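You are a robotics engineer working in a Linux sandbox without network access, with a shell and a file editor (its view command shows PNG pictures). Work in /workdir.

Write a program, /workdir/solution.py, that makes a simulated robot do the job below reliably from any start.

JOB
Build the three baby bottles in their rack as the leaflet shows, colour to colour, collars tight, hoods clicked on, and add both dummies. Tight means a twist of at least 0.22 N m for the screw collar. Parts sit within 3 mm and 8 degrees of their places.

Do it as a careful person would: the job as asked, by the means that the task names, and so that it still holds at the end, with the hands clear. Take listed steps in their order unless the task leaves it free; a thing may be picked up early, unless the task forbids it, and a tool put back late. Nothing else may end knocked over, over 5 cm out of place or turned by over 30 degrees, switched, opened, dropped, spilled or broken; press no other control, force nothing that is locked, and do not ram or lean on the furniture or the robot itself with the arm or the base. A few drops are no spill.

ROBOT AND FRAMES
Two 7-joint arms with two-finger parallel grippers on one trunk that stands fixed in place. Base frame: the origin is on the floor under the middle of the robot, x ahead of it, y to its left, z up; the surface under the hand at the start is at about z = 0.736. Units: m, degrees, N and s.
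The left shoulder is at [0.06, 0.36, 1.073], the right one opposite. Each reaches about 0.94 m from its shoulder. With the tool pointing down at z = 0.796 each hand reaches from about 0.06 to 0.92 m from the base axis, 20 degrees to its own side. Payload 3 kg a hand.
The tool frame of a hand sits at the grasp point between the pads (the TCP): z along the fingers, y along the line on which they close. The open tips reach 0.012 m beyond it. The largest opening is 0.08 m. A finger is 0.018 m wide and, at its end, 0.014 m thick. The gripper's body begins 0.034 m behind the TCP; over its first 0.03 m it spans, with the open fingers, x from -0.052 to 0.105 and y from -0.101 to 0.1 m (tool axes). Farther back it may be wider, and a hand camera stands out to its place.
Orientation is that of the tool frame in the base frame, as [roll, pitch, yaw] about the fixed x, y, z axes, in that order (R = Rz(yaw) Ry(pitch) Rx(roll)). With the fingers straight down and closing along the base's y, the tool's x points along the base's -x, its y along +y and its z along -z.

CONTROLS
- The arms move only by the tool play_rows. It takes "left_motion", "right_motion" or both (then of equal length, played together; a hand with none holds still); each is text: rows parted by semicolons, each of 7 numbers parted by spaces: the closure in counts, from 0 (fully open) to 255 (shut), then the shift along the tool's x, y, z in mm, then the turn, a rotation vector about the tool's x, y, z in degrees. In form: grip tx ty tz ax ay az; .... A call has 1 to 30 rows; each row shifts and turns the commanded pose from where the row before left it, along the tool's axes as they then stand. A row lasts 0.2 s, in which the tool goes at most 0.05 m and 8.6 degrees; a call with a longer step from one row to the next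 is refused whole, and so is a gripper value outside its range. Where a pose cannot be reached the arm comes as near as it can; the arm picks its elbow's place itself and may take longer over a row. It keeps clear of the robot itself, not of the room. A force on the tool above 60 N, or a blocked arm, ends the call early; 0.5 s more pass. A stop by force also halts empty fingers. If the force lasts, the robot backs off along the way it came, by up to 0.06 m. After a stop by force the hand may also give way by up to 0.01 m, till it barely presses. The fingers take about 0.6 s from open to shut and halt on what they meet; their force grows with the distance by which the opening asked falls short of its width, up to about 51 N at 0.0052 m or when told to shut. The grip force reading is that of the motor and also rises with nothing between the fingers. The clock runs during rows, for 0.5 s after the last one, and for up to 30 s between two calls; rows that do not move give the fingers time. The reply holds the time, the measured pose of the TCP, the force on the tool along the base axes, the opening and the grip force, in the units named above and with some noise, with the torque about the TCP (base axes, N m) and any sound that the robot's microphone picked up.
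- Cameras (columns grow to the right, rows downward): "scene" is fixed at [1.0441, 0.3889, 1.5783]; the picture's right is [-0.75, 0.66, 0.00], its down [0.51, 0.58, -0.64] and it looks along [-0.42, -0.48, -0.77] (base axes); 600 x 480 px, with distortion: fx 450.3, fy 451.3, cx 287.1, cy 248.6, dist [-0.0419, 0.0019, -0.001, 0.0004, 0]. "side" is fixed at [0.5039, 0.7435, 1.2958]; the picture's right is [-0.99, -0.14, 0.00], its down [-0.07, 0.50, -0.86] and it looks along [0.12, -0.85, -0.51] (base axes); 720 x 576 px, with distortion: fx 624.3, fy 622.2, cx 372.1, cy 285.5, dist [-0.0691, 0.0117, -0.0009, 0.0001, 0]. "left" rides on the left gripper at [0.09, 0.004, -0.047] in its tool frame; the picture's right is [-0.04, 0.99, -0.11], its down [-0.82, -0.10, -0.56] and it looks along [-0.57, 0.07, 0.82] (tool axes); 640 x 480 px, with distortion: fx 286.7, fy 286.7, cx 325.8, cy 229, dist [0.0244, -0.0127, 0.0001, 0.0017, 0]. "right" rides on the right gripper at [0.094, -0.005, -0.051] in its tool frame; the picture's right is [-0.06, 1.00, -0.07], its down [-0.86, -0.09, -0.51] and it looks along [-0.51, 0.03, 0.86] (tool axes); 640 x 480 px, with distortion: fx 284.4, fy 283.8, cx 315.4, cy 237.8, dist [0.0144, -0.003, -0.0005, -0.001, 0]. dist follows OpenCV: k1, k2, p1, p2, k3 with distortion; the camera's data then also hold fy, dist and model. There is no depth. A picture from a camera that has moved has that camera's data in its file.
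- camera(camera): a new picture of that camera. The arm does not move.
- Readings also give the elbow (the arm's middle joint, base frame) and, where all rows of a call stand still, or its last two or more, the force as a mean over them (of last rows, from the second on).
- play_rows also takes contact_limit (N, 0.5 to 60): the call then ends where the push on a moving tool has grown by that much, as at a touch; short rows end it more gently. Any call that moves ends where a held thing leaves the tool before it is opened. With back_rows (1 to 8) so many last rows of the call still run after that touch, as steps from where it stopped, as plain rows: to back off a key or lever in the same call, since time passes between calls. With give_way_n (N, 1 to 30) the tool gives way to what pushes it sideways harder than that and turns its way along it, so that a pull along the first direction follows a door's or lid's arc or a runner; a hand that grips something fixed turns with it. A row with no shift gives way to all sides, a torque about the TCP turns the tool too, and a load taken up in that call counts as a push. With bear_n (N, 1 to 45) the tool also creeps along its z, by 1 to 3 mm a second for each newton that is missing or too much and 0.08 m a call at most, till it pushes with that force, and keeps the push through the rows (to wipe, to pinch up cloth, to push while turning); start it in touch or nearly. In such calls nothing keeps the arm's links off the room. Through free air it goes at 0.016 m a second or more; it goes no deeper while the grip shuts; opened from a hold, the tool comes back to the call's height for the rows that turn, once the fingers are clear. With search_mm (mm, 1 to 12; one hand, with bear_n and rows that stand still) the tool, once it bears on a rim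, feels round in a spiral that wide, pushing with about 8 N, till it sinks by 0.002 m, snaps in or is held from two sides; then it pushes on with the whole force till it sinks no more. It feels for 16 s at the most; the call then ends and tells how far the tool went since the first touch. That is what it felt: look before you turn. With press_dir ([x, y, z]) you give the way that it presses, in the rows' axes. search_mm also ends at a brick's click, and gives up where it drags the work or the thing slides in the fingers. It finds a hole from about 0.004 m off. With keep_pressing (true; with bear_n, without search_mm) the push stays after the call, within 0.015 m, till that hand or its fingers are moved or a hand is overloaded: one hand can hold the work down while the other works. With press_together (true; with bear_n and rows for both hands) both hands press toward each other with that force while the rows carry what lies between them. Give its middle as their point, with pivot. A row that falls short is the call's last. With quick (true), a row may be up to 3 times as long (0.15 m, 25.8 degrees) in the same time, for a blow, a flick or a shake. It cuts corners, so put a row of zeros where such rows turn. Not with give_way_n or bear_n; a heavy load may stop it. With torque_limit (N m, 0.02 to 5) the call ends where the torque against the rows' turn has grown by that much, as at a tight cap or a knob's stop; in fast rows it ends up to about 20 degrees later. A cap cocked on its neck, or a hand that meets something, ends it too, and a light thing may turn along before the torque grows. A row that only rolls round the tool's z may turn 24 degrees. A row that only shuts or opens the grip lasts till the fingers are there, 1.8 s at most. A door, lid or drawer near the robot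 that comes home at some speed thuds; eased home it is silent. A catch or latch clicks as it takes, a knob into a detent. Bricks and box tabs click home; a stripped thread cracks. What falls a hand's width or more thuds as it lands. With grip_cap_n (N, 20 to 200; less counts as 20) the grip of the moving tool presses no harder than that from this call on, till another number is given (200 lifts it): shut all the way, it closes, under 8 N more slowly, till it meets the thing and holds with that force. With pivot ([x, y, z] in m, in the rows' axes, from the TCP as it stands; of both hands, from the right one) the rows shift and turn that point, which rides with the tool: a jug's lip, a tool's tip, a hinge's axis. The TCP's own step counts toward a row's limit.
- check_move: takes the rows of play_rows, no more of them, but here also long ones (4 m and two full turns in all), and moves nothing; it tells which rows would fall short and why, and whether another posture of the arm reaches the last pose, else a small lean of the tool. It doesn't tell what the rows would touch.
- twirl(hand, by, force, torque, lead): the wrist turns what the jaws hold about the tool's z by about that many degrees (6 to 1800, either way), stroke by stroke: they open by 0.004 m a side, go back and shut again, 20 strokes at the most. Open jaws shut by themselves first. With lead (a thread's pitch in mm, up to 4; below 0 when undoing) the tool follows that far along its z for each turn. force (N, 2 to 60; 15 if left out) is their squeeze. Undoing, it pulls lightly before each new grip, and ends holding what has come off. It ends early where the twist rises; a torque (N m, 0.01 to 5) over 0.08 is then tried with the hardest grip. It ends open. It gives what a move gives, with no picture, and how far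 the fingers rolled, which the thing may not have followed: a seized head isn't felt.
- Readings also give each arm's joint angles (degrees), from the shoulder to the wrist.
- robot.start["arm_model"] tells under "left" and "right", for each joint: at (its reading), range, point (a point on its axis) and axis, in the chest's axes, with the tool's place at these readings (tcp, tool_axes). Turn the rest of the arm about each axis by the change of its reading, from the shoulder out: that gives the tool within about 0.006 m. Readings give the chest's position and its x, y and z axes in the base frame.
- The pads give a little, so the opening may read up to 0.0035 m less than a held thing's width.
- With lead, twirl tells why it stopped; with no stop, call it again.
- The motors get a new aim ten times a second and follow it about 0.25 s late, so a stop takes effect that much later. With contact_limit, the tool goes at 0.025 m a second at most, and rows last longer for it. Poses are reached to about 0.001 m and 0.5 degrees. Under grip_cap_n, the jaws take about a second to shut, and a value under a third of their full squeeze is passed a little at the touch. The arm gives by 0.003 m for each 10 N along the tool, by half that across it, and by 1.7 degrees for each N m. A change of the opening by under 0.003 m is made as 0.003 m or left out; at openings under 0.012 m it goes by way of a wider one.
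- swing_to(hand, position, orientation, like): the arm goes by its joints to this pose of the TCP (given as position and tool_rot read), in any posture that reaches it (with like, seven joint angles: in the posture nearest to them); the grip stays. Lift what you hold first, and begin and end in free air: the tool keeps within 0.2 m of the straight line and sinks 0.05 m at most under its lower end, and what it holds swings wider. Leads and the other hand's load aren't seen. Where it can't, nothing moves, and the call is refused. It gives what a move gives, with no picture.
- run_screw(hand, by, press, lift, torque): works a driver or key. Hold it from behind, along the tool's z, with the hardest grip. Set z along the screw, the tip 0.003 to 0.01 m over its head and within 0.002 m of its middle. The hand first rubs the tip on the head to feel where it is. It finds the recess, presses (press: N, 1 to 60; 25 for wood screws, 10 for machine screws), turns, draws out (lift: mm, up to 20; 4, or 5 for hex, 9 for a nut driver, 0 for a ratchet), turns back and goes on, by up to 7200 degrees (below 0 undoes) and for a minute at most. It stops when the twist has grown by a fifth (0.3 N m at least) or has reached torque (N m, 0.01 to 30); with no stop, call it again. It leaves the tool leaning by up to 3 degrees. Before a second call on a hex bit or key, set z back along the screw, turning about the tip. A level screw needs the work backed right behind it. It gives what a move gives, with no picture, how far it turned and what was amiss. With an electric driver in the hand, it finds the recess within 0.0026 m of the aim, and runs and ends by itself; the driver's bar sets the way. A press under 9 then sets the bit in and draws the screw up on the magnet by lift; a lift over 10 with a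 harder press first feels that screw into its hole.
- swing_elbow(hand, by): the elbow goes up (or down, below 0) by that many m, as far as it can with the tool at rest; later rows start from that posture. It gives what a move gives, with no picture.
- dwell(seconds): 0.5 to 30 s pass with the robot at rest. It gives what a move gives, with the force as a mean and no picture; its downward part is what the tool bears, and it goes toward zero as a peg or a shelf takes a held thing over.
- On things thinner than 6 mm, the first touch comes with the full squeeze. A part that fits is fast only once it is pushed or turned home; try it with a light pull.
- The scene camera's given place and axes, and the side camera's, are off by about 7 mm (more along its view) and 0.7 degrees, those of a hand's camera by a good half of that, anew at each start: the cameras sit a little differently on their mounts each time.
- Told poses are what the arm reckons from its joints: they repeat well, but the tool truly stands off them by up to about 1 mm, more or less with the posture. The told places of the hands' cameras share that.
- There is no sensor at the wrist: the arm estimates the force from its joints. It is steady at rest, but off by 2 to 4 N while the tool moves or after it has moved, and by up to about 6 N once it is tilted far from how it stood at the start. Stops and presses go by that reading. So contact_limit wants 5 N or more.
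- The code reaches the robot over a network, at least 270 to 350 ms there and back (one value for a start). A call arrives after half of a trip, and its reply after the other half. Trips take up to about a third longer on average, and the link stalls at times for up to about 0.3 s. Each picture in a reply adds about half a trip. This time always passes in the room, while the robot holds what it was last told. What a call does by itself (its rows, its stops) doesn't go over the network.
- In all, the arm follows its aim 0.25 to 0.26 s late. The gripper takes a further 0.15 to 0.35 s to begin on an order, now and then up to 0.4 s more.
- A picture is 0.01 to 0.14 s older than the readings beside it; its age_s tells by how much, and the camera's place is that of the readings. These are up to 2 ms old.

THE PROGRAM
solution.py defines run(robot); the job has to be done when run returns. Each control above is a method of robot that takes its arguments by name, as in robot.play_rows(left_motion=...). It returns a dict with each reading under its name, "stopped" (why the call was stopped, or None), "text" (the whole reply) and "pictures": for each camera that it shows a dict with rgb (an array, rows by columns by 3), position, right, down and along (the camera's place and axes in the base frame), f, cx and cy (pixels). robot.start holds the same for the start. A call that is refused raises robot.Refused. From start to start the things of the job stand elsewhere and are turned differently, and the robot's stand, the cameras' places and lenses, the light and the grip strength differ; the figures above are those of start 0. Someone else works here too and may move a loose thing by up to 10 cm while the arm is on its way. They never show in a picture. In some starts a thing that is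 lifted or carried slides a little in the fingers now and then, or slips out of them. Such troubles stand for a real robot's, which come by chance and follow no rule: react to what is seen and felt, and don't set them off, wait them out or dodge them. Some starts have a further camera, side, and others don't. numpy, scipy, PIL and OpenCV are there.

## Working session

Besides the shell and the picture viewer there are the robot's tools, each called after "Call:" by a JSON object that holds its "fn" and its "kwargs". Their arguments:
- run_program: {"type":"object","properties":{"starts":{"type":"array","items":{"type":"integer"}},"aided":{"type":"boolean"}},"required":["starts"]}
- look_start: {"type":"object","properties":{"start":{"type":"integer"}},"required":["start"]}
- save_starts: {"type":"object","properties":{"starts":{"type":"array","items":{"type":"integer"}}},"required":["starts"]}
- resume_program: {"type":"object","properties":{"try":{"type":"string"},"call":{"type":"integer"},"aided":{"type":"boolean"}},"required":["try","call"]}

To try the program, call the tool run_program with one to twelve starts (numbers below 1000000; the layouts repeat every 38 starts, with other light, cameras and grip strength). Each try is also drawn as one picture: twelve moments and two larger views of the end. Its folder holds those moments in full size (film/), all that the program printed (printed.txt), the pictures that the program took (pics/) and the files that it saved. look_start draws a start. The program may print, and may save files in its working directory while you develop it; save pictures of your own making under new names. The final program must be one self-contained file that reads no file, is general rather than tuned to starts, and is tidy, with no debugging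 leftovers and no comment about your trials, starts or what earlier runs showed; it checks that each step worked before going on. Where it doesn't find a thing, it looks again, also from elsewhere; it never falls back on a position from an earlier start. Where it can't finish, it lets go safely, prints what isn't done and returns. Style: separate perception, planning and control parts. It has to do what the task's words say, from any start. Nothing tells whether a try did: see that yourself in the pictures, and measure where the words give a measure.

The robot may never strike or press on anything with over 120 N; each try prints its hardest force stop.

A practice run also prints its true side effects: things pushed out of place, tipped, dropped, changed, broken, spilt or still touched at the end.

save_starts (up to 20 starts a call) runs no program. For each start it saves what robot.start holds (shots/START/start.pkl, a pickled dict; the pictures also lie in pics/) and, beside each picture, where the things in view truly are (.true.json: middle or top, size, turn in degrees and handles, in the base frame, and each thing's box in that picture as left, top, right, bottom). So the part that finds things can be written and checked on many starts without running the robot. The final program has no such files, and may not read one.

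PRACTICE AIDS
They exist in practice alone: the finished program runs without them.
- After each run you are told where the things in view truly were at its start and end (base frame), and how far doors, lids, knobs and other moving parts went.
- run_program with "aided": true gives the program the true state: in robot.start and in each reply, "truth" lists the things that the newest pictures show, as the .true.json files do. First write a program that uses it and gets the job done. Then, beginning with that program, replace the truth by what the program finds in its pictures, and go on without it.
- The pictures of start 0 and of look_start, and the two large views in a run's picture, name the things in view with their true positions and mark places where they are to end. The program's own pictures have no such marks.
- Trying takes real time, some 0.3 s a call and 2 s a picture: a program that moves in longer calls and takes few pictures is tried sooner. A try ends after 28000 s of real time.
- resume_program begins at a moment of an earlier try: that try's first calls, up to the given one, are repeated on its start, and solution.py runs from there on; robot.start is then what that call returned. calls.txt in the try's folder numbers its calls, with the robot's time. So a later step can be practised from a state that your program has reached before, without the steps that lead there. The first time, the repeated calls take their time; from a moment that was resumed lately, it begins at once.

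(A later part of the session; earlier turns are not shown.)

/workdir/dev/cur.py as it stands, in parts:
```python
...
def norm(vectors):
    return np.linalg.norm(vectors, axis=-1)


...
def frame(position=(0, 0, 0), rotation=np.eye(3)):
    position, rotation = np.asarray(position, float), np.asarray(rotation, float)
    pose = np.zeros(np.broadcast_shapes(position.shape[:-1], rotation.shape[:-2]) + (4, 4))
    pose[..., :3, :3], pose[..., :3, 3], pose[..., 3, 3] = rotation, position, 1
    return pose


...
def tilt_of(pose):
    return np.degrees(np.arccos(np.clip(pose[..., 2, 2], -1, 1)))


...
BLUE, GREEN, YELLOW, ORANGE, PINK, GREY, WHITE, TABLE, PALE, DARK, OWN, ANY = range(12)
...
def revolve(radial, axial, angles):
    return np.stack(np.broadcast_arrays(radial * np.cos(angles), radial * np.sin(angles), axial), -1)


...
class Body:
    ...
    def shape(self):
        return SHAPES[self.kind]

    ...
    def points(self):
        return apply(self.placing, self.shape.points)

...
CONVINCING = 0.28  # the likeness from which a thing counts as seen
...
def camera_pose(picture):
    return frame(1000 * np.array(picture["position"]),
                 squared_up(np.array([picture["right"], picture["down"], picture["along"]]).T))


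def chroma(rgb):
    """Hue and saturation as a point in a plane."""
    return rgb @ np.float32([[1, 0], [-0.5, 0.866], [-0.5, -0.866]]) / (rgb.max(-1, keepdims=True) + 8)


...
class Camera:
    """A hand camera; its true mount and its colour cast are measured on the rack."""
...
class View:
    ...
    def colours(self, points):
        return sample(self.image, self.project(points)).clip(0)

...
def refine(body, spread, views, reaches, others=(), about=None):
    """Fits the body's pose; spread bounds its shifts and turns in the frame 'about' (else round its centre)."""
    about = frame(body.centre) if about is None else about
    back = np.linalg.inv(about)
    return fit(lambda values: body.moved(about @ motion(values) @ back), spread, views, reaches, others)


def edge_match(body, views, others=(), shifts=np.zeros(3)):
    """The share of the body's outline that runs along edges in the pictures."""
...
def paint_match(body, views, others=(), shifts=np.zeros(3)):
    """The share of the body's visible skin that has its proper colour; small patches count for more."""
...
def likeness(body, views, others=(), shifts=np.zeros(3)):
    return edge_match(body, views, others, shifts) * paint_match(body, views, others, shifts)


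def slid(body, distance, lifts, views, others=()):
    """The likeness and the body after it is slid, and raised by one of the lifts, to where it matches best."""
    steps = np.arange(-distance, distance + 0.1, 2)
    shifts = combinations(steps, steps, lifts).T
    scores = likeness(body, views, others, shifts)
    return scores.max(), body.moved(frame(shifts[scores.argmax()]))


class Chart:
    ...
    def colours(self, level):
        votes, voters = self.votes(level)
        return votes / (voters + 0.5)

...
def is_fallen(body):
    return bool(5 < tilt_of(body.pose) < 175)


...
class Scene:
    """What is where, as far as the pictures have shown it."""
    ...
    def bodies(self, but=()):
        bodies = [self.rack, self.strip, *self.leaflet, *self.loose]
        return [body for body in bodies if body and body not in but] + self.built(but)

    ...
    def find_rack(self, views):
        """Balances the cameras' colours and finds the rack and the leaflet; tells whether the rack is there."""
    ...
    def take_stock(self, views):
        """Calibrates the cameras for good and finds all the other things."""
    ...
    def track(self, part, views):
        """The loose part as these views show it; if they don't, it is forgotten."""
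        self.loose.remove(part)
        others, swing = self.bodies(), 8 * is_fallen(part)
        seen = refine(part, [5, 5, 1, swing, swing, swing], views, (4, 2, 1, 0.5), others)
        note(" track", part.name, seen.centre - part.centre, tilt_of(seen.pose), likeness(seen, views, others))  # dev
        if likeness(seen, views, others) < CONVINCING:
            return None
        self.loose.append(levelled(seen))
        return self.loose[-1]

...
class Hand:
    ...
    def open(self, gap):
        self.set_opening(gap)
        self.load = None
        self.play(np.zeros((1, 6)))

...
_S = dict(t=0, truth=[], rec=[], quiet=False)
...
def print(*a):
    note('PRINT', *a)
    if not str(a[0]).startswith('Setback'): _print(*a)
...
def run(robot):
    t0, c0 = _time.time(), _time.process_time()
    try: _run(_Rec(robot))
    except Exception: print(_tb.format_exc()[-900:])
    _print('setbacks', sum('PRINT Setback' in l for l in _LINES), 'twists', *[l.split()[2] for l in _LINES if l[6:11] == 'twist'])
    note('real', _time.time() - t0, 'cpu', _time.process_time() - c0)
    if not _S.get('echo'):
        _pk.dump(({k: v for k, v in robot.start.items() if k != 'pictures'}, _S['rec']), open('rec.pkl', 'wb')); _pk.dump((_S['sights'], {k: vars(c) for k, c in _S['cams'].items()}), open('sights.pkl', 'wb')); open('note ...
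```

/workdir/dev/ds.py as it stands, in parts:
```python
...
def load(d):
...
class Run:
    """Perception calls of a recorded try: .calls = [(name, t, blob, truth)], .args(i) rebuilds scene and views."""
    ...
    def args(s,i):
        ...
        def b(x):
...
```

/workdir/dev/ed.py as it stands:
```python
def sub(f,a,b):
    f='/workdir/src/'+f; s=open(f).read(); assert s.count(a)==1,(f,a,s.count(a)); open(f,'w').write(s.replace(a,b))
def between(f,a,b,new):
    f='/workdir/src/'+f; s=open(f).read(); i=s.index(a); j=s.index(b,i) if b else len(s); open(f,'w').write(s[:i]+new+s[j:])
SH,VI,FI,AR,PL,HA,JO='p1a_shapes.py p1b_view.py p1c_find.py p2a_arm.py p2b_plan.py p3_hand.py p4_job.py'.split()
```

```bash
cd /workdir/dev; export OMP_NUM_THREADS=1 OPENBLAS_NUM_THREADS=1; cat > fr.py <<'E'
# replay perception on the pictures of a final-build try
from ds import *
import json
def pic_of(f):
    return dict(json.load(open(f[:-4]+'.json')),rgb=cv2.imread(f)[...,::-1].copy())
class Final:
    def __init__(s,d):
        s.d=d=glob.glob('/workdir/runs/'+d)[0]
        s.files=sorted([f for f in glob.glob(d+'/pics/*.png') if '/000_' not in f],key=lambda f:int(f.split('/')[-1].split('_')[0]))
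        s.cams={}; ys=[]
        for side in('left','right'):
            p=pic_of(f'{d}/pics/000_{side}.png'); c=camera_pose(p)
            tool=frame(c[:3,3]+[92,0,-49],np.diag([-1.,1,-1])); ys.append(tool[1,3]); s.cams[side]=Camera(p,tool)
        s.scene=Scene(np.mean(ys))
    def view(s,f,gap=80):
        if isinstance(f,int): f=[x for x in s.files if int(x.split('/')[-1].split('_')[0])==f][0]
        p=pic_of(f); v=View(s.cams[f.split('_')[-1][:-4]],p,gap); v.pic=p; v.file=f; return v
    def stock(s,n1=10,n2=20):
        V=[s.view(f) for f in s.files[2:2+n2]]
        s.scene.find_rack(V[:n1]); s.scene.take_stock(V); s.V=V; return s.scene
E
cat > f1.py <<'E'
from fr import *
cur._S['echo']=True
F=Final('049_start177'); print([f.split('/')[-1] for f in F.files[:24]])
sc=F.stock(10,18)
for s,c in F.cams.items(): print(s,c.gains,c.chromas[TABLE])
for n in (131,146,160,886,174):
    v=F.view(n,30); p=min([b for b in sc.loose if b.kind=='vent'],key=lambda b:norm(b.centre-v.tool[:3,3]))
    o=sc.bodies(but=[p]); b=refine(p,[5,5,1,0,0,0],[v],(4,2,1,.5),o)
    im=v.image; right, down = (cv2.Sobel(im, -1, *order, scale=0.25) for order in ((1, 0), (0, 1)))
    print(n,b.centre,b.centre-p.centre,edge_match(b,[v],o),paint_match(b,[v],o),'grain',np.median((right**2+down**2).sum(-1)),chroma(np.median(v.colours(b.points[b.shape.paints==PALE][-40:]),0)*v.camera.gains))
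E
python3 f1.py; sed -n '/def survey/,/^$/p;/def viewpoints/,/^$/p' ../src/p2b_plan.py
```

```text
['001_left.png', '002_right.png', '006_left.png', '008_left.png', '011_left.png', '013_left.png', '016_left.png', '020_right.png', '023_right.png', '025_right.png', '028_right.png', '030_right.png', '034_right.png', '037_right.png', '039_right.png', '042_right.png', '044_right.png', '049_left.png', '052_left.png', '054_left.png', '059_left.png', '062_left.png', '066_left.png', '074_left.png']
   0  calibrated [592.9 278.4 764.6] 0.97 [71.8 60.6 68.3 71.8 71.8]
   0 rack [592.9 278.4 764.6] 0.97 0.51
   0  calibrated [592.9 278.6 764.3] 0.97 [73.5 52.7 73.5 73.5 73.5]
   0 found dummy [756.6 -159.7 768.0] 0.00 0.66 stands 
   0 found dummy [872.8 94.2 768.1] 0.00 0.65 stands 
   0 found yellow collar [680.8 59.3 759.3] 0.00 0.63 stands 
   0 found blue collar [588.3 -181.0 759.4] 0.00 0.61 stands 
   0 found teat [541.2 375.0 765.6] 0.00 0.60 stands 
   0 found blue bottle [454.7 372.4 799.7] 0.00 0.59 stands 
   0 found green hood [659.2 -133.1 765.6] 0.00 0.59 stands 
   0 found yellow bottle [795.3 574.9 799.8] 0.00 0.58 stands 
   0 found blue hood [731.6 -89.1 765.4] 0.00 0.58 stands 
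   0 found teat [664.1 513.2 765.2] 0.00 0.57 stands 
   0 found green bottle [558.8 572.8 799.4] 0.00 0.56 stands 
   0 found vent [572.7 -28.3 777.4] 0.00 0.55 stands 
   0 found green collar [844.5 -310.7 759.3] 0.00 0.50 stands 
   0 found vent [818.8 -242.0 777.1] 0.00 0.48 stands 
   0 found yellow hood [534.7 126.0 765.8] 0.00 0.46 stands 
   0 found vent [810.0 176.9 776.9] 0.00 0.45 stands 
   0 found teat [520.3 639.0 765.1] 0.75 0.46 leans 
left [1.03 0.97 1.01] [-0.29 -0.03]
right [1.05 0.99 0.96] [-0.28 -0.02]
131 [573.38 -28.27 777.43] [ 0.66  0.04 -0.01] 0.37936017 0.8728392215072377 grain 15.773813 [-0.12 -0.06]
146 [809.71 177.08 777.02] [-0.27  0.21  0.12] 0.3208934 0.8580980905577454 grain 14.231573 [-0.12 -0.06]
160 [809.96 176.5  777.06] [-0.03 -0.37  0.17] 0.2874432 0.8650553738191679 grain 14.258014 [-0.12 -0.05]
886 [809.94 176.4  777.05] [-0.04 -0.47  0.15] 0.30102584 0.8507729709082973 grain 12.998301 [-0.14 -0.06]
174 [ 818.7  -242.16  777.22] [-0.06 -0.13  0.17] 0.5556325 0.884043389276046 grain 15.224476 [-0.11 -0.06]
    def survey(self, hand, nudge):
        """Tool poses from which the hand's camera overlooks its half of the table, from above the leaflet."""
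        poses = []
        for x, y, yaw, lean in ((450, 90, 0, 20), (460, 360, 20, 20), (620, 330, 95, 30), (770, 360, 150, 32),
                                (720, 110, 165, 32)):
            attitude = turn("z", -hand.sign * yaw) @ DOWN @ turn("y", lean)
            eye = np.array([x + nudge, self.scene.middle + 30 + hand.sign * (y + nudge), self.scene.level + 420])
            poses.append(hand.arm.drawn_in(frame(eye - (attitude @ hand.camera.mount)[:3, 3]) @ attitude))
        return [pose for pose, spare in zip(poses, hand.arm.solve(np.array(poses))[1]) if spare > -8]

    def viewpoints(self, hand, target, count, turning=360):
        """Tool poses, unlike each other and well above all parts, from which the camera sees the target."""
        yaw, lean, distance, aside = combinations(range(0, 360, 20), (-20, 0, 20), (260, 330, 400), (0, -0.25))
        attitudes = turn("z", yaw) @ DOWN @ turn("y", lean)
        cameras = attitudes @ hand.camera.mount
        sights = cameras[:, :3, 2] + aside[:, None] * cameras[:, :3, 1]
        poses = frame(target - distance[:, None] * sights - cameras[:, :3, 3]) @ attitudes
        joints, spare = hand.arm.solve(poses)
        room = self.clearance(hand.arm, poses, joints, hand_blocks(80), self.obstacles(hand), self.scene.level + 130)
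        able = np.flatnonzero((spare > 5) & (room > 25) & (abs(joints[:, 6] - hand.joints[6]) < turning))
        if not len(able):
            return []
        traits, chosen = (poses[:, :3, :3] * [1, 1, 3]).reshape(-1, 9), [able[distance[able].argmin()]]
        while len(chosen) < min(count, len(able)):
            chosen.append(able[np.argmax(norm(traits[able, None] - traits[chosen]).min(1) / distance[able])])
        chosen.sort(key=lambda index: joints[index, 6], reverse=bool(hand.joints[6] > joints[chosen, 6].mean()))
        return list(poses[chosen])
```

```bash
cd /workdir; grep -h " track " runs/0[234]*/notes.txt | awk '{k=$3; if(k=="blue"||k=="green"||k=="yellow")k=$4; print k, $NF}' | python3 -c "
import sys,collections,numpy as np
D=collections.defaultdict(list)
for l in sys.stdin:
    k,v=l.split()
    try: D[k].append(float(v))
    except: pass
for k,v in D.items():
    print(k,len(v),np.histogram(v,np.arange(0,.86,.04))[0].tolist())
"; grep " track vent" runs/0[34]*/notes.txt | awk '$NF<0.4' | sed 's/notes.txt//' | head -70; ls runs/*/sights.pkl | wc -l
```

```text
bottle 424 [12, 8, 3, 9, 16, 3, 6, 4, 0, 15, 14, 9, 20, 31, 47, 70, 82, 58, 17, 0, 0]
vent 547 [10, 5, 3, 4, 4, 9, 16, 39, 34, 33, 59, 60, 85, 96, 67, 22, 0, 1, 0, 0, 0]
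teat 760 [4, 5, 5, 10, 10, 15, 15, 15, 88, 38, 24, 46, 87, 150, 174, 68, 5, 1, 0, 0, 0]
collar 676 [17, 1, 4, 10, 15, 5, 4, 10, 26, 34, 39, 25, 39, 59, 117, 131, 106, 32, 1, 1, 0]
hood 872 [18, 6, 2, 10, 2, 11, 13, 19, 28, 49, 32, 52, 59, 146, 125, 141, 92, 60, 7, 0, 0]
dummy 430 [2, 1, 2, 0, 0, 2, 2, 1, 4, 1, 8, 11, 18, 19, 71, 93, 105, 73, 14, 3, 0]
runs/035_start120/: 221  track vent [-0.6 -1.3 0.0] 0.00 0.38
runs/035_start120/: 324  track vent [-0.1 -0.3 0.0] 0.00 0.39
runs/035_start120/: 439  track vent [-0.5 -0.6 0.1] 0.00 0.37
runs/035_start120/: 540  track vent [1.3 -0.4 -0.5] 0.00 0.39
runs/035_start120/: 661  track vent [-0.3 -1.4 -0.0] 0.00 0.36
runs/035_start120/: 764  track vent [0.8 -0.4 -0.3] 0.00 0.39
runs/035_start120/:1545  track vent [-0.8 0.8 -0.2] 0.00 0.27
runs/035_start120/:1814  track vent [-0.5 0.3 -0.1] 0.00 0.30
runs/035_start120/:1853  track vent [0.3 0.4 0.2] 0.00 0.37
runs/035_start120/:2064  track vent [-0.5 0.5 -0.2] 0.00 0.30
runs/035_start120/:2099  track vent [0.4 0.5 0.1] 0.00 0.33
runs/035_start21/: 266  track vent [0.9 1.2 0.0] 0.00 0.39
runs/035_start21/: 296  track vent [1.3 1.0 0.1] 0.00 0.33
runs/036_start120/: 254  track vent [0.5 0.5 -0.0] 0.00 0.04
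runs/036_start120/: 383  track vent [0.4 -1.0 0.3] 80.2 0.01
runs/036_start122/: 218  track vent [1.1 -0.6 0.0] 0.00 0.38
runs/036_start123/: 175  track vent [-0.3 0.5 -0.6] 0.00 0.39
runs/036_start123/: 250  track vent [-0.9 0.5 0.2] 0.00 0.30
runs/036_start127/: 286  track vent [0.9 -0.5 0.0] 0.00 0.00
runs/036_start127/: 371  track vent [-0.3 0.2 0.4] 0.00 0.39
runs/036_start71/: 260  track vent [0.3 0.1 -0.6] 0.00 0.35
runs/038_start130/: 305  track vent [0.8 0.3 0.2] 0.00 0.35
runs/038_start132/: 227  track vent [-0.6 0.7 0.1] 0.00 0.34
runs/038_start135/: 291  track vent [-0.2 1.7 0.1] 0.00 0.39
runs/038_start135/: 320  track vent [1.8 2.5 0.2] 0.00 0.33
runs/046_start153/: 293  track vent [0.6 -0.8 -0.4] 0.00 0.34
runs/047_start153/: 249  track vent [0.8 -0.5 -0.1] 0.00 0.35
76
```

```bash
cd /workdir/dev; export OMP_NUM_THREADS=1 OPENBLAS_NUM_THREADS=1; cat > f2.py <<'E'
from ds import *
import os
ring=revolve(np.array([[5],[8],[11]]),0,np.arange(8)*np.pi/4).reshape(-1,3)
out=[]
for d in sorted(glob.glob('/workdir/runs/*/sights.pkl'))[int(sys.argv[1])::2]:
    d=os.path.dirname(d)
    try: R=Run(d)
    except Exception as e: print(d,e); continue
    if len(R.files)!=len(R.shots): continue
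    for i,c in enumerate(R.calls):
        if c[0]!='track' or not c[3]: continue
        try: (sc,p,V),k=R.args(i)
        except Exception as e: continue
        o=sc.bodies(but=[p]); sw=8*is_fallen(p)
        b=refine(p,[5,5,1,sw,sw,sw],V,(4,2,1,.5),o)
        T=[norm(1000*np.array(t['centre'])-b.centre) for t in c[3] if t['name'].split()[1]==b.kind]
        out.append((d.split('/')[-1],c[1],b.kind,tilt_of(b.pose),min(T+[99]),float(edge_match(b,V,o)),float(paint_match(b,V,o)),float(np.mean(edge_match(b,V,o,ring)))))
pickle.dump(out,open(f'/tmp/tr{sys.argv[1]}.pkl','wb'))
E
(python3 f2.py 0 & python3 f2.py 1; wait); python3 - <<'E'
import pickle,numpy as np
A=sum((pickle.load(open(f'/tmp/tr{i}.pkl','rb')) for i in (0,1)),[])
print(len(A))
for a in sorted(A,key=lambda a:(a[4]>5,a[5]*a[6])):
    if a[4]>5 or a[5]*a[6]<.38: print(a[0],int(a[1]),a[2],*['%.2f'%x for x in a[3:]],'%.2f'%(a[5]*a[6]))
E
```

```text
1518
024_start8 1142 hood 0.00 0.58 0.00 0.00 0.00 0.00
024_start8 1192 hood 0.00 0.52 0.00 0.00 0.00 0.00
024_start8 1242 hood 0.00 0.64 0.00 0.00 0.00 0.00
024_start8 1292 hood 0.00 0.80 0.00 0.00 0.00 0.00
024_start8 1342 hood 0.00 0.67 0.00 0.00 0.00 0.00
025_start3 615 teat 145.94 4.21 0.13 0.43 0.05 0.06
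023_start0 1188 hood 0.00 1.56 0.14 0.82 0.06 0.11
025_start5 1236 hood 116.31 4.31 0.56 0.24 0.17 0.14
023_start35 666 collar 0.00 3.38 0.25 0.76 0.19 0.19
023_start0 982 hood 96.81 2.47 0.23 0.99 0.10 0.23
036_start123 250 vent 0.00 0.71 0.34 0.88 0.06 0.30
024_start6 1104 hood 101.31 3.41 0.39 0.77 0.16 0.30
019_start35 589 collar 0.00 3.27 0.38 0.80 0.19 0.30
023_start0 967 hood 91.99 1.42 0.34 0.90 0.07 0.30
024_start9 229 bottle 43.00 2.94 0.44 0.71 0.16 0.31
025_start9 589 vent 0.00 1.02 0.38 0.87 0.07 0.33
029_start33 673 teat 0.00 1.68 0.33 1.00 0.12 0.33
029_start33 510 teat 0.00 0.74 0.33 1.00 0.11 0.33
035_start21 296 vent 0.00 1.11 0.37 0.89 0.08 0.33
038_start135 320 vent 0.00 0.87 0.37 0.89 0.07 0.33
024_start8 446 vent 75.73 1.01 0.36 0.93 0.12 0.33
038_start132 227 vent 0.00 0.84 0.38 0.88 0.08 0.34
024_start3 320 vent 0.00 0.89 0.38 0.91 0.06 0.34
029_start33 544 teat 0.00 1.22 0.35 1.00 0.10 0.35
038_start130 305 vent 0.00 1.63 0.38 0.92 0.06 0.35
023_start20 284 vent 0.00 2.15 0.40 0.89 0.08 0.36
029_start33 637 teat 0.00 1.35 0.36 1.00 0.11 0.36
026_start19 758 vent 0.00 1.45 0.41 0.89 0.06 0.37
029_start23 215 vent 0.00 2.18 0.42 0.89 0.08 0.37
029_start24 224 vent 0.00 1.01 0.41 0.92 0.08 0.37
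026_start18 299 vent 0.00 0.40 0.42 0.89 0.10 0.37
023_start0 197 vent 0.00 1.60 0.43 0.88 0.07 0.38
023_start20 318 vent 0.00 3.61 0.38 1.00 0.07 0.38
019_start0 228 vent 0.00 99.00 0.03 0.00 0.02 0.00
024_start6 768 collar 0.00 55.64 0.03 0.00 0.03 0.00
029_start27 548 collar 0.00 66.16 0.03 0.00 0.02 0.00
029_start29 298 vent 0.00 99.00 0.01 0.00 0.01 0.00
029_start33 366 teat 0.00 58.20 0.02 0.00 0.02 0.00
035_start119 594 collar 0.00 85.31 0.03 0.00 0.02 0.00
036_start128 336 teat 0.00 51.99 0.01 0.00 0.01 0.00
038_start137 735 collar 0.00 99.00 0.01 0.00 0.01 0.00
023_start10 1052 hood 0.00 99.00 0.01 0.00 0.01 0.00
029_start26 1518 hood 0.00 99.00 0.01 0.00 0.02 0.00
029_start28 586 collar 0.00 72.59 0.03 0.00 0.02 0.00
038_start130 983 hood 0.00 99.00 0.04 0.00 0.03 0.00
038_start138 880 hood 0.00 73.49 0.02 0.00 0.02 0.00
019_start25 227 vent 0.16 46.53 0.05 0.00 0.05 0.00
036_start127 286 vent 0.00 78.45 0.02 0.00 0.02 0.00
035_start120 928 collar 0.00 54.72 0.03 0.03 0.03 0.00
029_start26 1014 hood 133.19 71.84 0.01 0.11 0.01 0.00
026_start17 335 vent 0.00 29.81 0.11 0.10 0.06 0.01
026_start12 1122 bottle 180.00 99.00 0.03 0.49 0.03 0.02
026_start12 5113 bottle 0.00 99.00 0.04 0.46 0.05 0.02
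025_start5 567 teat 141.58 8.01 0.05 0.41 0.06 0.02
029_start33 1294 teat 138.23 7.84 0.05 0.55 0.08 0.03
024_start6 1218 hood 31.95 17.28 0.05 0.57 0.05 0.03
026_start12 7233 bottle 0.00 99.00 0.08 0.47 0.07 0.04
024_start7 1365 dummy 61.78 8.48 0.16 0.25 0.08 0.04
036_start120 254 vent 0.00 17.29 0.11 0.35 0.06 0.04
024_start7 763 teat 39.81 11.62 0.08 0.53 0.05 0.04
046_start153 530 bottle 0.00 14.00 0.15 0.38 0.12 0.06
047_start153 376 bottle 0.00 14.12 0.15 0.38 0.12 0.06
026_start17 1395 hood 0.00 11.78 0.07 0.94 0.06 0.06
026_start12 6948 bottle 88.89 99.00 0.08 0.87 0.05 0.07
026_start12 234 bottle 0.00 99.00 0.08 0.83 0.06 0.07
026_start12 3732 dummy 0.00 20.13 0.16 0.53 0.15 0.08
026_start17 2398 vent 133.06 99.00 0.09 1.00 0.07 0.09
026_start12 4041 dummy 0.00 19.22 0.18 0.55 0.12 0.10
026_start12 1562 bottle 180.00 99.00 0.13 0.82 0.12 0.11
026_start12 7094 bottle 180.00 99.00 0.13 0.83 0.11 0.11
026_start12 1795 bottle 0.00 23.48 0.20 0.63 0.20 0.12
019_start25 479 vent 78.69 5.95 0.20 0.64 0.14 0.13
026_start12 390 bottle 0.00 23.32 0.21 0.60 0.17 0.13
026_start12 1428 bottle 0.00 24.11 0.21 0.62 0.17 0.13
026_start12 2255 bottle 0.00 23.53 0.21 0.63 0.20 0.13
026_start12 1730 bottle 180.00 99.00 0.16 0.84 0.07 0.13
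026_start17 2081 vent 180.00 99.00 0.14 1.00 0.10 0.14
026_start14 1780 hood 0.00 7.10 0.17 0.85 0.11 0.14
026_start12 1943 bottle 180.00 99.00 0.18 0.83 0.12 0.15
026_start12 4674 bottle 0.00 19.93 0.22 0.73 0.17 0.16
026_start17 2267 vent 180.00 99.00 0.17 1.00 0.10 0.17
026_start19 2300 teat 142.10 11.06 0.23 0.72 0.10 0.17
023_start0 1118 hood 97.24 5.59 0.21 0.81 0.09 0.17
026_start12 2532 bottle 180.00 99.00 0.23 0.84 0.10 0.20
024_start9 549 vent 180.00 99.00 0.23 1.00 0.11 0.23
026_start17 1982 vent 180.00 99.00 0.25 1.00 0.14 0.25
025_start9 739 vent 180.00 99.00 0.25 1.00 0.10 0.25
026_start12 1060 bottle 0.00 25.15 0.32 0.79 0.17 0.25
026_start12 2390 bottle 0.00 21.69 0.37 0.71 0.20 0.27
026_start17 2033 vent 136.98 99.00 0.28 1.00 0.13 0.27
026_start12 995 bottle 0.00 20.24 0.35 0.86 0.15 0.30
024_start7 627 teat 134.76 7.14 0.41 0.82 0.10 0.34
026_start14 1383 collar 91.30 99.00 0.59 0.59 0.15 0.34
026_start16 1326 hood 0.00 99.00 0.42 0.88 0.13 0.37
026_start14 1430 collar 90.24 99.00 0.55 0.67 0.17 0.37
026_start14 1473 collar 113.47 99.00 0.66 0.57 0.19 0.37
019_start35 256 bottle 87.25 5.62 0.42 0.93 0.17 0.39
024_start7 1690 collar 180.00 99.00 0.73 0.55 0.21 0.40
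024_start7 1651 collar 180.00 99.00 0.75 0.57 0.21 0.43
035_start119 954 hood 0.00 99.00 0.71 0.60 0.14 0.43
024_start7 1586 collar 180.00 99.00 0.76 0.56 0.22 0.43
025_start3 1681 teat 0.00 99.00 0.47 0.95 0.10 0.44
038_start135 565 teat 0.00 5.18 0.50 0.93 0.09 0.46
024_start7 1550 collar 180.00 99.00 0.76 0.61 0.23 0.47
024_start7 620 teat 139.26 6.90 0.49 0.96 0.09 0.47
026_start16 905 collar 180.00 99.00 0.78 0.62 0.22 0.48
019_start35 988 hood 0.00 99.00 0.72 0.69 0.13 0.50
026_start14 1006 teat 0.00 5.13 0.53 0.95 0.10 0.51
023_start0 687 collar 0.00 99.00 0.75 0.69 0.17 0.51
029_start34 1005 hood 0.00 99.00 0.71 0.74 0.12 0.52
025_start3 1617 teat 110.33 16.04 0.53 1.00 0.08 0.53
038_start130 745 collar 0.00 99.00 0.71 0.75 0.15 0.53
038_start130 1010 hood 0.00 99.00 0.68 0.80 0.09 0.54
038_start134 738 collar 0.00 99.00 0.75 0.73 0.17 0.55
024_start5 921 collar 0.00 99.00 0.71 0.77 0.15 0.55
024_start7 1495 collar 0.00 99.00 0.68 0.82 0.18 0.56
026_start16 1286 hood 91.82 99.00 0.64 0.88 0.17 0.56
026_start14 1004 teat 0.00 5.47 0.58 0.97 0.12 0.56
023_start25 665 collar 0.00 99.00 0.73 0.78 0.19 0.57
029_start28 947 collar 0.00 99.00 0.72 0.79 0.17 0.57
035_start119 745 collar 0.00 99.00 0.72 0.80 0.14 0.58
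035_start117 875 collar 0.00 99.00 0.73 0.79 0.17 0.58
026_start16 845 collar 0.00 99.00 0.76 0.76 0.21 0.58
023_start4 1111 hood 0.00 99.00 0.75 0.77 0.10 0.58
035_start116 1045 hood 0.00 99.00 0.70 0.83 0.11 0.58
035_start21 741 collar 0.00 99.00 0.75 0.78 0.21 0.58
023_start35 1071 hood 0.00 99.00 0.73 0.79 0.12 0.58
036_start122 826 collar 0.00 99.00 0.73 0.80 0.21 0.58
029_start31 824 collar 0.00 99.00 0.73 0.80 0.16 0.58
036_start122 792 collar 0.00 99.00 0.73 0.81 0.21 0.58
029_start26 791 collar 0.00 99.00 0.76 0.78 0.19 0.59
035_start64 715 collar 0.00 99.00 0.73 0.80 0.17 0.59
035_start115 706 collar 0.00 99.00 0.76 0.79 0.19 0.60
026_start16 960 collar 0.00 99.00 0.72 0.83 0.20 0.60
036_start128 1104 hood 0.00 99.00 0.62 0.97 0.11 0.60
026_start19 3440 hood 0.00 63.82 0.69 0.86 0.11 0.60
024_start8 937 collar 0.00 99.00 0.71 0.85 0.17 0.60
026_start19 3016 collar 0.00 99.00 0.73 0.83 0.18 0.60
029_start33 1009 hood 0.00 99.00 0.70 0.86 0.13 0.60
036_start127 809 collar 0.00 99.00 0.75 0.81 0.20 0.61
041_start153 693 collar 0.00 99.00 0.76 0.80 0.19 0.61
026_start14 1309 collar 0.00 99.00 0.72 0.85 0.15 0.61
036_start71 783 collar 0.00 99.00 0.76 0.81 0.16 0.61
036_start123 816 collar 0.00 99.00 0.77 0.80 0.20 0.61
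029_start34 747 collar 0.00 99.00 0.77 0.80 0.21 0.61
036_start120 915 collar 0.00 99.00 0.79 0.78 0.20 0.62
029_start27 901 hood 0.00 99.00 0.65 0.95 0.10 0.62
036_start123 1013 hood 0.00 99.00 0.67 0.92 0.09 0.62
023_start4 762 collar 0.00 99.00 0.70 0.89 0.16 0.62
036_start128 825 collar 0.00 99.00 0.77 0.81 0.16 0.62
038_start131 897 hood 0.00 99.00 0.69 0.91 0.10 0.62
026_start12 2091 bottle 0.00 21.71 0.72 0.87 0.19 0.62
035_start64 958 hood 0.00 99.00 0.70 0.89 0.10 0.62
038_start133 769 collar 0.00 99.00 0.71 0.88 0.17 0.63
026_start19 3478 hood 0.00 65.64 0.71 0.88 0.11 0.63
036_start127 1089 hood 0.00 99.00 0.69 0.92 0.11 0.63
035_start114 713 collar 0.00 99.00 0.77 0.82 0.19 0.63
023_start0 1223 hood 0.00 99.00 0.68 0.92 0.08 0.63
029_start34 783 collar 0.00 99.00 0.79 0.79 0.22 0.63
038_start135 1310 hood 0.00 99.00 0.67 0.94 0.09 0.63
023_start20 1032 hood 0.00 99.00 0.69 0.91 0.15 0.63
035_start121 699 collar 0.00 99.00 0.75 0.84 0.22 0.63
038_start136 687 collar 0.00 99.00 0.77 0.82 0.21 0.64
036_start129 913 hood 0.00 99.00 0.68 0.93 0.12 0.64
035_start66 702 collar 0.00 99.00 0.75 0.85 0.18 0.64
029_start23 681 collar 0.00 99.00 0.71 0.89 0.18 0.64
029_start36 949 hood 0.00 99.00 0.67 0.95 0.12 0.64
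035_start116 775 collar 0.00 99.00 0.75 0.85 0.19 0.64
029_start29 1454 hood 0.00 99.00 0.70 0.91 0.11 0.64
029_start27 694 collar 0.00 99.00 0.73 0.87 0.22 0.64
038_start138 972 hood 0.00 99.00 0.69 0.93 0.09 0.64
035_start115 911 hood 0.00 99.00 0.67 0.95 0.11 0.64
024_start8 1412 hood 0.00 99.00 0.73 0.88 0.11 0.64
026_start14 1534 collar 0.00 99.00 0.71 0.90 0.16 0.64
038_start135 1062 collar 0.00 99.00 0.73 0.88 0.18 0.64
026_start17 1608 hood 0.00 99.00 0.67 0.96 0.11 0.64
038_start131 682 collar 0.00 99.00 0.76 0.85 0.16 0.64
029_start33 827 collar 0.00 99.00 0.73 0.88 0.17 0.64
023_start25 877 hood 0.00 99.00 0.70 0.93 0.12 0.64
035_start114 968 hood 0.00 99.00 0.68 0.96 0.10 0.65
019_start35 767 collar 0.00 99.00 0.75 0.86 0.22 0.65
035_start66 926 hood 0.00 99.00 0.73 0.88 0.08 0.65
035_start118 736 collar 0.00 99.00 0.74 0.88 0.17 0.65
035_start118 953 hood 0.00 99.00 0.74 0.88 0.10 0.65
023_start10 804 collar 0.00 99.00 0.74 0.88 0.17 0.65
023_start10 1083 hood 0.00 99.00 0.71 0.92 0.14 0.65
029_start24 957 hood 0.00 99.00 0.73 0.90 0.09 0.65
026_start17 1065 collar 0.00 99.00 0.75 0.87 0.19 0.65
026_start14 1993 hood 0.00 99.00 0.68 0.97 0.12 0.65
036_start129 707 collar 0.00 99.00 0.72 0.92 0.17 0.66
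029_start28 1167 hood 0.00 99.00 0.73 0.90 0.08 0.66
026_start16 964 collar 0.00 99.00 0.77 0.85 0.21 0.66
026_start12 1279 bottle 0.00 22.98 0.70 0.95 0.16 0.66
038_start138 704 collar 0.00 99.00 0.74 0.89 0.20 0.66
024_start5 1125 hood 0.00 99.00 0.69 0.96 0.11 0.66
023_start2 1010 hood 0.00 99.00 0.70 0.95 0.17 0.66
029_start23 915 hood 0.00 99.00 0.72 0.93 0.14 0.66
029_start26 1541 hood 0.00 99.00 0.69 0.96 0.11 0.66
029_start31 1053 hood 0.00 99.00 0.69 0.97 0.11 0.66
036_start125 836 collar 0.00 99.00 0.76 0.88 0.20 0.66
029_start29 1032 collar 0.00 99.00 0.75 0.89 0.17 0.67
026_start14 1531 collar 0.00 99.00 0.73 0.91 0.17 0.67
038_start132 960 hood 0.00 99.00 0.71 0.95 0.11 0.67
023_start35 814 collar 0.00 99.00 0.76 0.87 0.24 0.67
038_start139 917 hood 0.00 99.00 0.72 0.93 0.11 0.67
035_start21 974 hood 0.00 99.00 0.70 0.95 0.11 0.67
029_start24 702 collar 0.00 99.00 0.73 0.91 0.20 0.67
038_start137 761 collar 0.00 99.00 0.75 0.89 0.22 0.67
023_start30 679 collar 0.00 99.00 0.74 0.90 0.16 0.67
026_start18 1055 collar 0.00 99.00 0.76 0.89 0.19 0.67
023_start20 813 collar 0.00 99.00 0.76 0.88 0.19 0.67
038_start139 702 collar 0.00 99.00 0.74 0.91 0.18 0.67
038_start136 904 hood 0.00 99.00 0.69 0.97 0.10 0.68
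041_start153 945 hood 0.00 99.00 0.70 0.97 0.13 0.68
036_start126 1023 hood 0.00 99.00 0.71 0.96 0.11 0.68
036_start124 763 collar 0.00 99.00 0.78 0.87 0.23 0.68
038_start132 724 collar 0.00 99.00 0.76 0.90 0.18 0.68
036_start124 961 hood 0.00 99.00 0.72 0.94 0.09 0.68
026_start18 1333 hood 0.00 99.00 0.70 0.97 0.13 0.68
036_start120 1213 hood 0.00 99.00 0.70 0.97 0.11 0.68
029_start36 730 collar 0.00 99.00 0.76 0.90 0.22 0.68
038_start134 990 hood 0.00 99.00 0.75 0.91 0.15 0.68
036_start126 802 collar 0.00 99.00 0.77 0.89 0.19 0.68
026_start16 1203 hood 0.00 99.00 0.70 0.98 0.14 0.68
035_start121 931 hood 0.00 99.00 0.71 0.97 0.13 0.69
036_start125 1068 hood 0.00 99.00 0.71 0.97 0.14 0.69
036_start71 1018 hood 0.00 99.00 0.71 0.97 0.12 0.69
038_start133 980 hood 0.00 99.00 0.71 0.98 0.10 0.70
038_start137 987 hood 0.00 99.00 0.72 0.97 0.12 0.70
035_start117 1284 hood 0.00 99.00 0.72 0.97 0.13 0.70
023_start2 767 collar 0.00 99.00 0.78 0.89 0.25 0.70
036_start122 1070 hood 0.00 99.00 0.74 0.96 0.14 0.71
029_start37 966 hood 0.00 99.00 0.74 0.97 0.09 0.71
023_start30 897 hood 0.00 99.00 0.74 0.96 0.08 0.71
029_start37 718 collar 0.00 99.00 0.79 0.99 0.20 0.78
```

```bash
cd /workdir/dev; export OMP_NUM_THREADS=1 OPENBLAS_NUM_THREADS=1; cp -r ../src src_049 2>/dev/null; python3 - <<'E'
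from ed import *
sub(VI,'''def slid(body, distance''','''def is_seen(body, views, others):
    """Whether the views show the body; a faint match will do where there are hardly any edges beside it."""
    beside = revolve(np.array([[5], [8], [11]]), 0, np.arange(8) * np.pi / 4).reshape(-1, 3)
    clutter = edge_match(body, views, others, beside).mean()
    return likeness(body, views, others) > np.clip(2.7 * clutter, CONVINCING / 2, CONVINCING)


def slid(body, distance''')
sub(FI,'''        if likeness(seen, views, others) < CONVINCING:
            return None
        self.loose.append''','''        if not is_seen(seen, views, others):
            return None
        self.loose.append''')
E
sed -i "s/,'grain'/,is_seen(b,[v],o),edge_match(b,[v],o,revolve(np.array([[5],[8],[11]]),0,np.arange(8)*np.pi\/4).reshape(-1,3)).mean(),'grain'/" f1.py; python3 f1.py | tail -5
cd ..; for w in held sight; do grep -h " $w vent" runs/0[234]*/notes.txt | sed 's/ true.*//' | awk '{print $NF}' | sort -n | head -25 | tr '\n' ' '; echo; done
for s in 171 175 176 191; do echo $s; cat runs/049_start$s/printed.txt; done
```

```text
131 [573.38 -28.27 777.43] [ 0.66  0.04 -0.01] 0.37936017 0.8728392215072377 True 0.071621306 grain 15.773813 [-0.12 -0.06]
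146 [809.71 177.08 777.02] [-0.27  0.21  0.12] 0.3208934 0.8580980905577454 True 0.07260638 grain 14.231573 [-0.12 -0.06]
160 [809.96 176.5  777.06] [-0.03 -0.37  0.17] 0.2874432 0.8650553738191679 True 0.068391554 grain 14.258014 [-0.12 -0.05]
886 [809.94 176.4  777.05] [-0.04 -0.47  0.15] 0.30102584 0.8507729709082973 True 0.06686361 grain 12.998301 [-0.14 -0.06]
174 [ 818.7  -242.16  777.22] [-0.06 -0.13  0.17] 0.5556325 0.884043389276046 True 0.07051668 grain 15.224476 [-0.11 -0.06]
0.18 0.19 0.20 0.23 0.24 0.26 0.27 0.27 0.28 0.29 0.30 0.31 0.32 0.32 0.32 0.33 0.33 0.34 0.34 0.34 0.34 0.34 0.34 0.35 0.35 
0.00 0.00 0.00 0.00 0.09 0.17 0.18 0.19 0.19 0.20 0.20 0.20 0.21 0.21 0.23 0.23 0.23 0.24 0.24 0.24 0.24 0.25 0.25 0.26 0.26 
171
Setback with the teat at the yellow ring: the part has shifted too far in the fingers.
Setback with the teat at the yellow ring: the part has shifted too far in the fingers.
Setback with the teat at the yellow ring: the part has shifted too far in the fingers.
All three bottles are built and both dummies are in.
175
Setback with the vent at the green ring: the part is not where it was.
Setback with dummy 2: the part slipped out of the fingers.
All three bottles are built and both dummies are in.
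176
All three bottles are built and both dummies are in.
191
Setback with the bottle at the yellow ring: the part slipped out of the fingers.
Setback with the vent at the blue ring: the part is not where it was.
All three bottles are built and both dummies are in.
```

```bash
cd /workdir; for w in held sight; do grep " $w vent" runs/0[234]*/notes.txt | sed 's/notes.txt//;s/runs.//' | awk '{l=$0; sub(/ true.*/,"",l); n=split(l,a," "); print a[n], $0}' | sort -n | head -24 | cut -c1-150; echo; done
```

```text
0.18 025_start5/: 746  held vent [-2.9 0.2 1.7] [-0.0 -0.0] 0.18 true[2.1 -0.3 -0.4] t1
0.19 026_start16/: 375  held vent [-2.3 0.8 4.3] [0.0 0.0] 0.19 true[3.0 -1.3 -4.2] t75
0.20 026_start19/: 716  held vent [-0.1 0.6 -0.0] [-0.0 -0.0] 0.20 true[-0.4 -1.1 1.3] t75
0.23 025_start3/: 878  held vent [-0.2 0.0 -0.1] [0.0 0.0] 0.23 true[1.6 -0.1 0.3] t75
0.24 026_start17/: 436  held vent [-0.4 -2.1 1.2] [-0.3 0.0] 0.24 true[-0.6 1.3 -0.9] t1
0.26 024_start5/: 426  held vent [0.1 0.4 0.6] [0.3 -0.1] 0.26 true[-0.5 -0.7 0.6] t1
0.27 023_start35/: 354  held vent [-0.4 0.9 1.1] [-0.0 -0.1] 0.27 true[4.0 0.6 -0.6] t1
0.27 036_start71/: 368  held vent [-0.6 0.0 -0.4] [-0.0 -0.2] 0.27 true[0.9 0.5 0.7] t0
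0.28 023_start20/: 298  held vent [-0.0 -0.3 -0.0] [-0.0 -0.1] 0.28 true[0.5 0.9 1.9] t2
0.29 029_start29/: 339  held vent [-3.5 0.8 3.8] [0.0 0.0] 0.29 true[4.6 -0.6 -3.8] t75
0.30 023_start35/: 356  held vent [-0.3 -0.4 0.9] [-0.0 0.0] 0.30 true[4.2 1.0 -1.7] t1
0.31 038_start139/: 313  held vent [-0.0 -0.2 0.2] [0.0 -0.1] 0.31 true[-0.4 1.2 1.7] t1
0.32 023_start20/: 302  held vent [0.0 -0.0 0.0] [-0.0 -0.1] 0.32 true[0.9 0.9 1.7] t2
0.32 026_start17/: 394  held vent [-1.5 -0.1 2.3] [-0.7 -0.2] 0.32 true[1.1 0.2 -0.8] t1
0.32 038_start139/: 318  held vent [-0.0 0.0 0.1] [-0.0 -0.1] 0.32 true[-0.7 0.7 1.8] t1
0.33 029_start23/: 231  held vent [0.0 -0.3 0.5] [-0.0 -0.0] 0.33 true[0.8 0.8 1.1] t0
0.33 038_start135/: 307  held vent [-0.0 0.1 -0.1] [0.0 -0.0] 0.33 true[-0.2 -0.5 1.9] t1
0.34 023_start2/: 215  held vent [-0.0 0.0 0.0] [0.0 -0.0] 0.34 true[0.9 -0.5 1.1] t1
0.34 026_start17/: 440  held vent [-0.0 -0.1 0.0] [0.0 -0.0] 0.34 true[-0.6 1.6 -1.5] t0
0.34 029_start23/: 236  held vent [-0.0 -0.0 0.0] [-0.0 0.0] 0.34 true[0.8 -0.1 0.7] t1
0.34 035_start21/: 278  held vent [-0.0 -0.1 -0.0] [0.0 -0.0] 0.34 true[-0.7 -0.5 0.6] t1
0.34 035_start21/: 282  held vent [-0.0 -0.3 0.0] [0.0 0.1] 0.34 true[-0.6 -0.3 0.3] t1
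0.34 038_start130/: 324  held vent [-0.0 -0.1 0.0] [-0.0 -0.0] 0.34 true[-1.0 -0.5 0.8] t0
0.35 023_start20/: 268  held vent [-0.0 -0.8 0.0] [0.0 -0.0] 0.35 true[-0.1 0.9 2.5] t1

0.00 026_start17/:1521  sight vent [-2.5 0.8 1.5] 1.61 0.00 true[1.2 0.7 -0.8] t0
0.00 026_start17/:1751  sight vent [-0.6 1.2 1.1] 1.07 0.00 true[0.6 -1.4 -0.4] t0
0.00 026_start17/:1847  sight vent [-0.4 -2.1 0.2] 1.37 0.00 true[0.0 3.8 0.1] t0
0.00 026_start17/:1941  sight vent [0.4 1.0 -1.2] 1.05 0.00 true[-0.5 0.0 1.3] t0
0.09 024_start9/: 656  sight vent [0.6 -0.5 -1.1] 0.89 0.09 
0.17 024_start7/: 243  sight vent [-0.6 1.4 -1.5] 4.55 0.17 
0.18 026_start19/: 446  sight vent [-0.4 -0.9 -1.3] 4.33 0.18 
0.19 024_start3/: 361  sight vent [0.7 1.0 -1.4] 3.38 0.19 
0.19 026_start17/: 301  sight vent [-0.6 0.2 -1.5] 1.30 0.19 
0.20 024_start3/: 311  sight vent [0.0 1.0 -1.1] 2.33 0.20 
0.20 024_start9/: 464  sight vent [0.9 0.1 -0.8] 1.28 0.20 
0.20 026_start14/: 359  sight vent [0.1 0.1 -1.1] 2.62 0.20 
0.21 024_start6/: 276  sight vent [0.5 -1.5 -1.3] 4.02 0.21 
0.21 036_start71/: 260  sight vent [2.0 -0.6 -0.5] 4.70 0.21 
0.23 024_start9/: 520  sight vent [1.3 0.4 -1.7] 4.27 0.23 
0.23 024_start9/: 623  sight vent [1.2 0.3 -1.6] 3.39 0.23 
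0.23 026_start16/: 345  sight vent [0.3 0.4 -0.4] 1.39 0.23 
0.24 024_start5/: 263  sight vent [0.5 -0.2 -1.7] 3.34 0.24 
0.24 024_start6/: 276  sight vent [0.2 -0.3 -1.9] 2.16 0.24 
0.24 026_start17/: 301  sight vent [-0.6 -0.2 -1.0] 2.85 0.24 
0.24 026_start19/: 446  sight vent [-1.0 -1.2 -0.6] 4.82 0.24 
0.25 023_start20/: 312  sight vent [-0.2 -0.6 1.8] 3.51 0.25 true[1.5 2.5 -3.6] t0
0.25 024_start7/: 243  sight vent [-0.3 0.9 -1.2] 3.89 0.25 
0.26 024_start3/: 311  sight vent [0.1 0.3 -1.7] 3.50 0.26 
```

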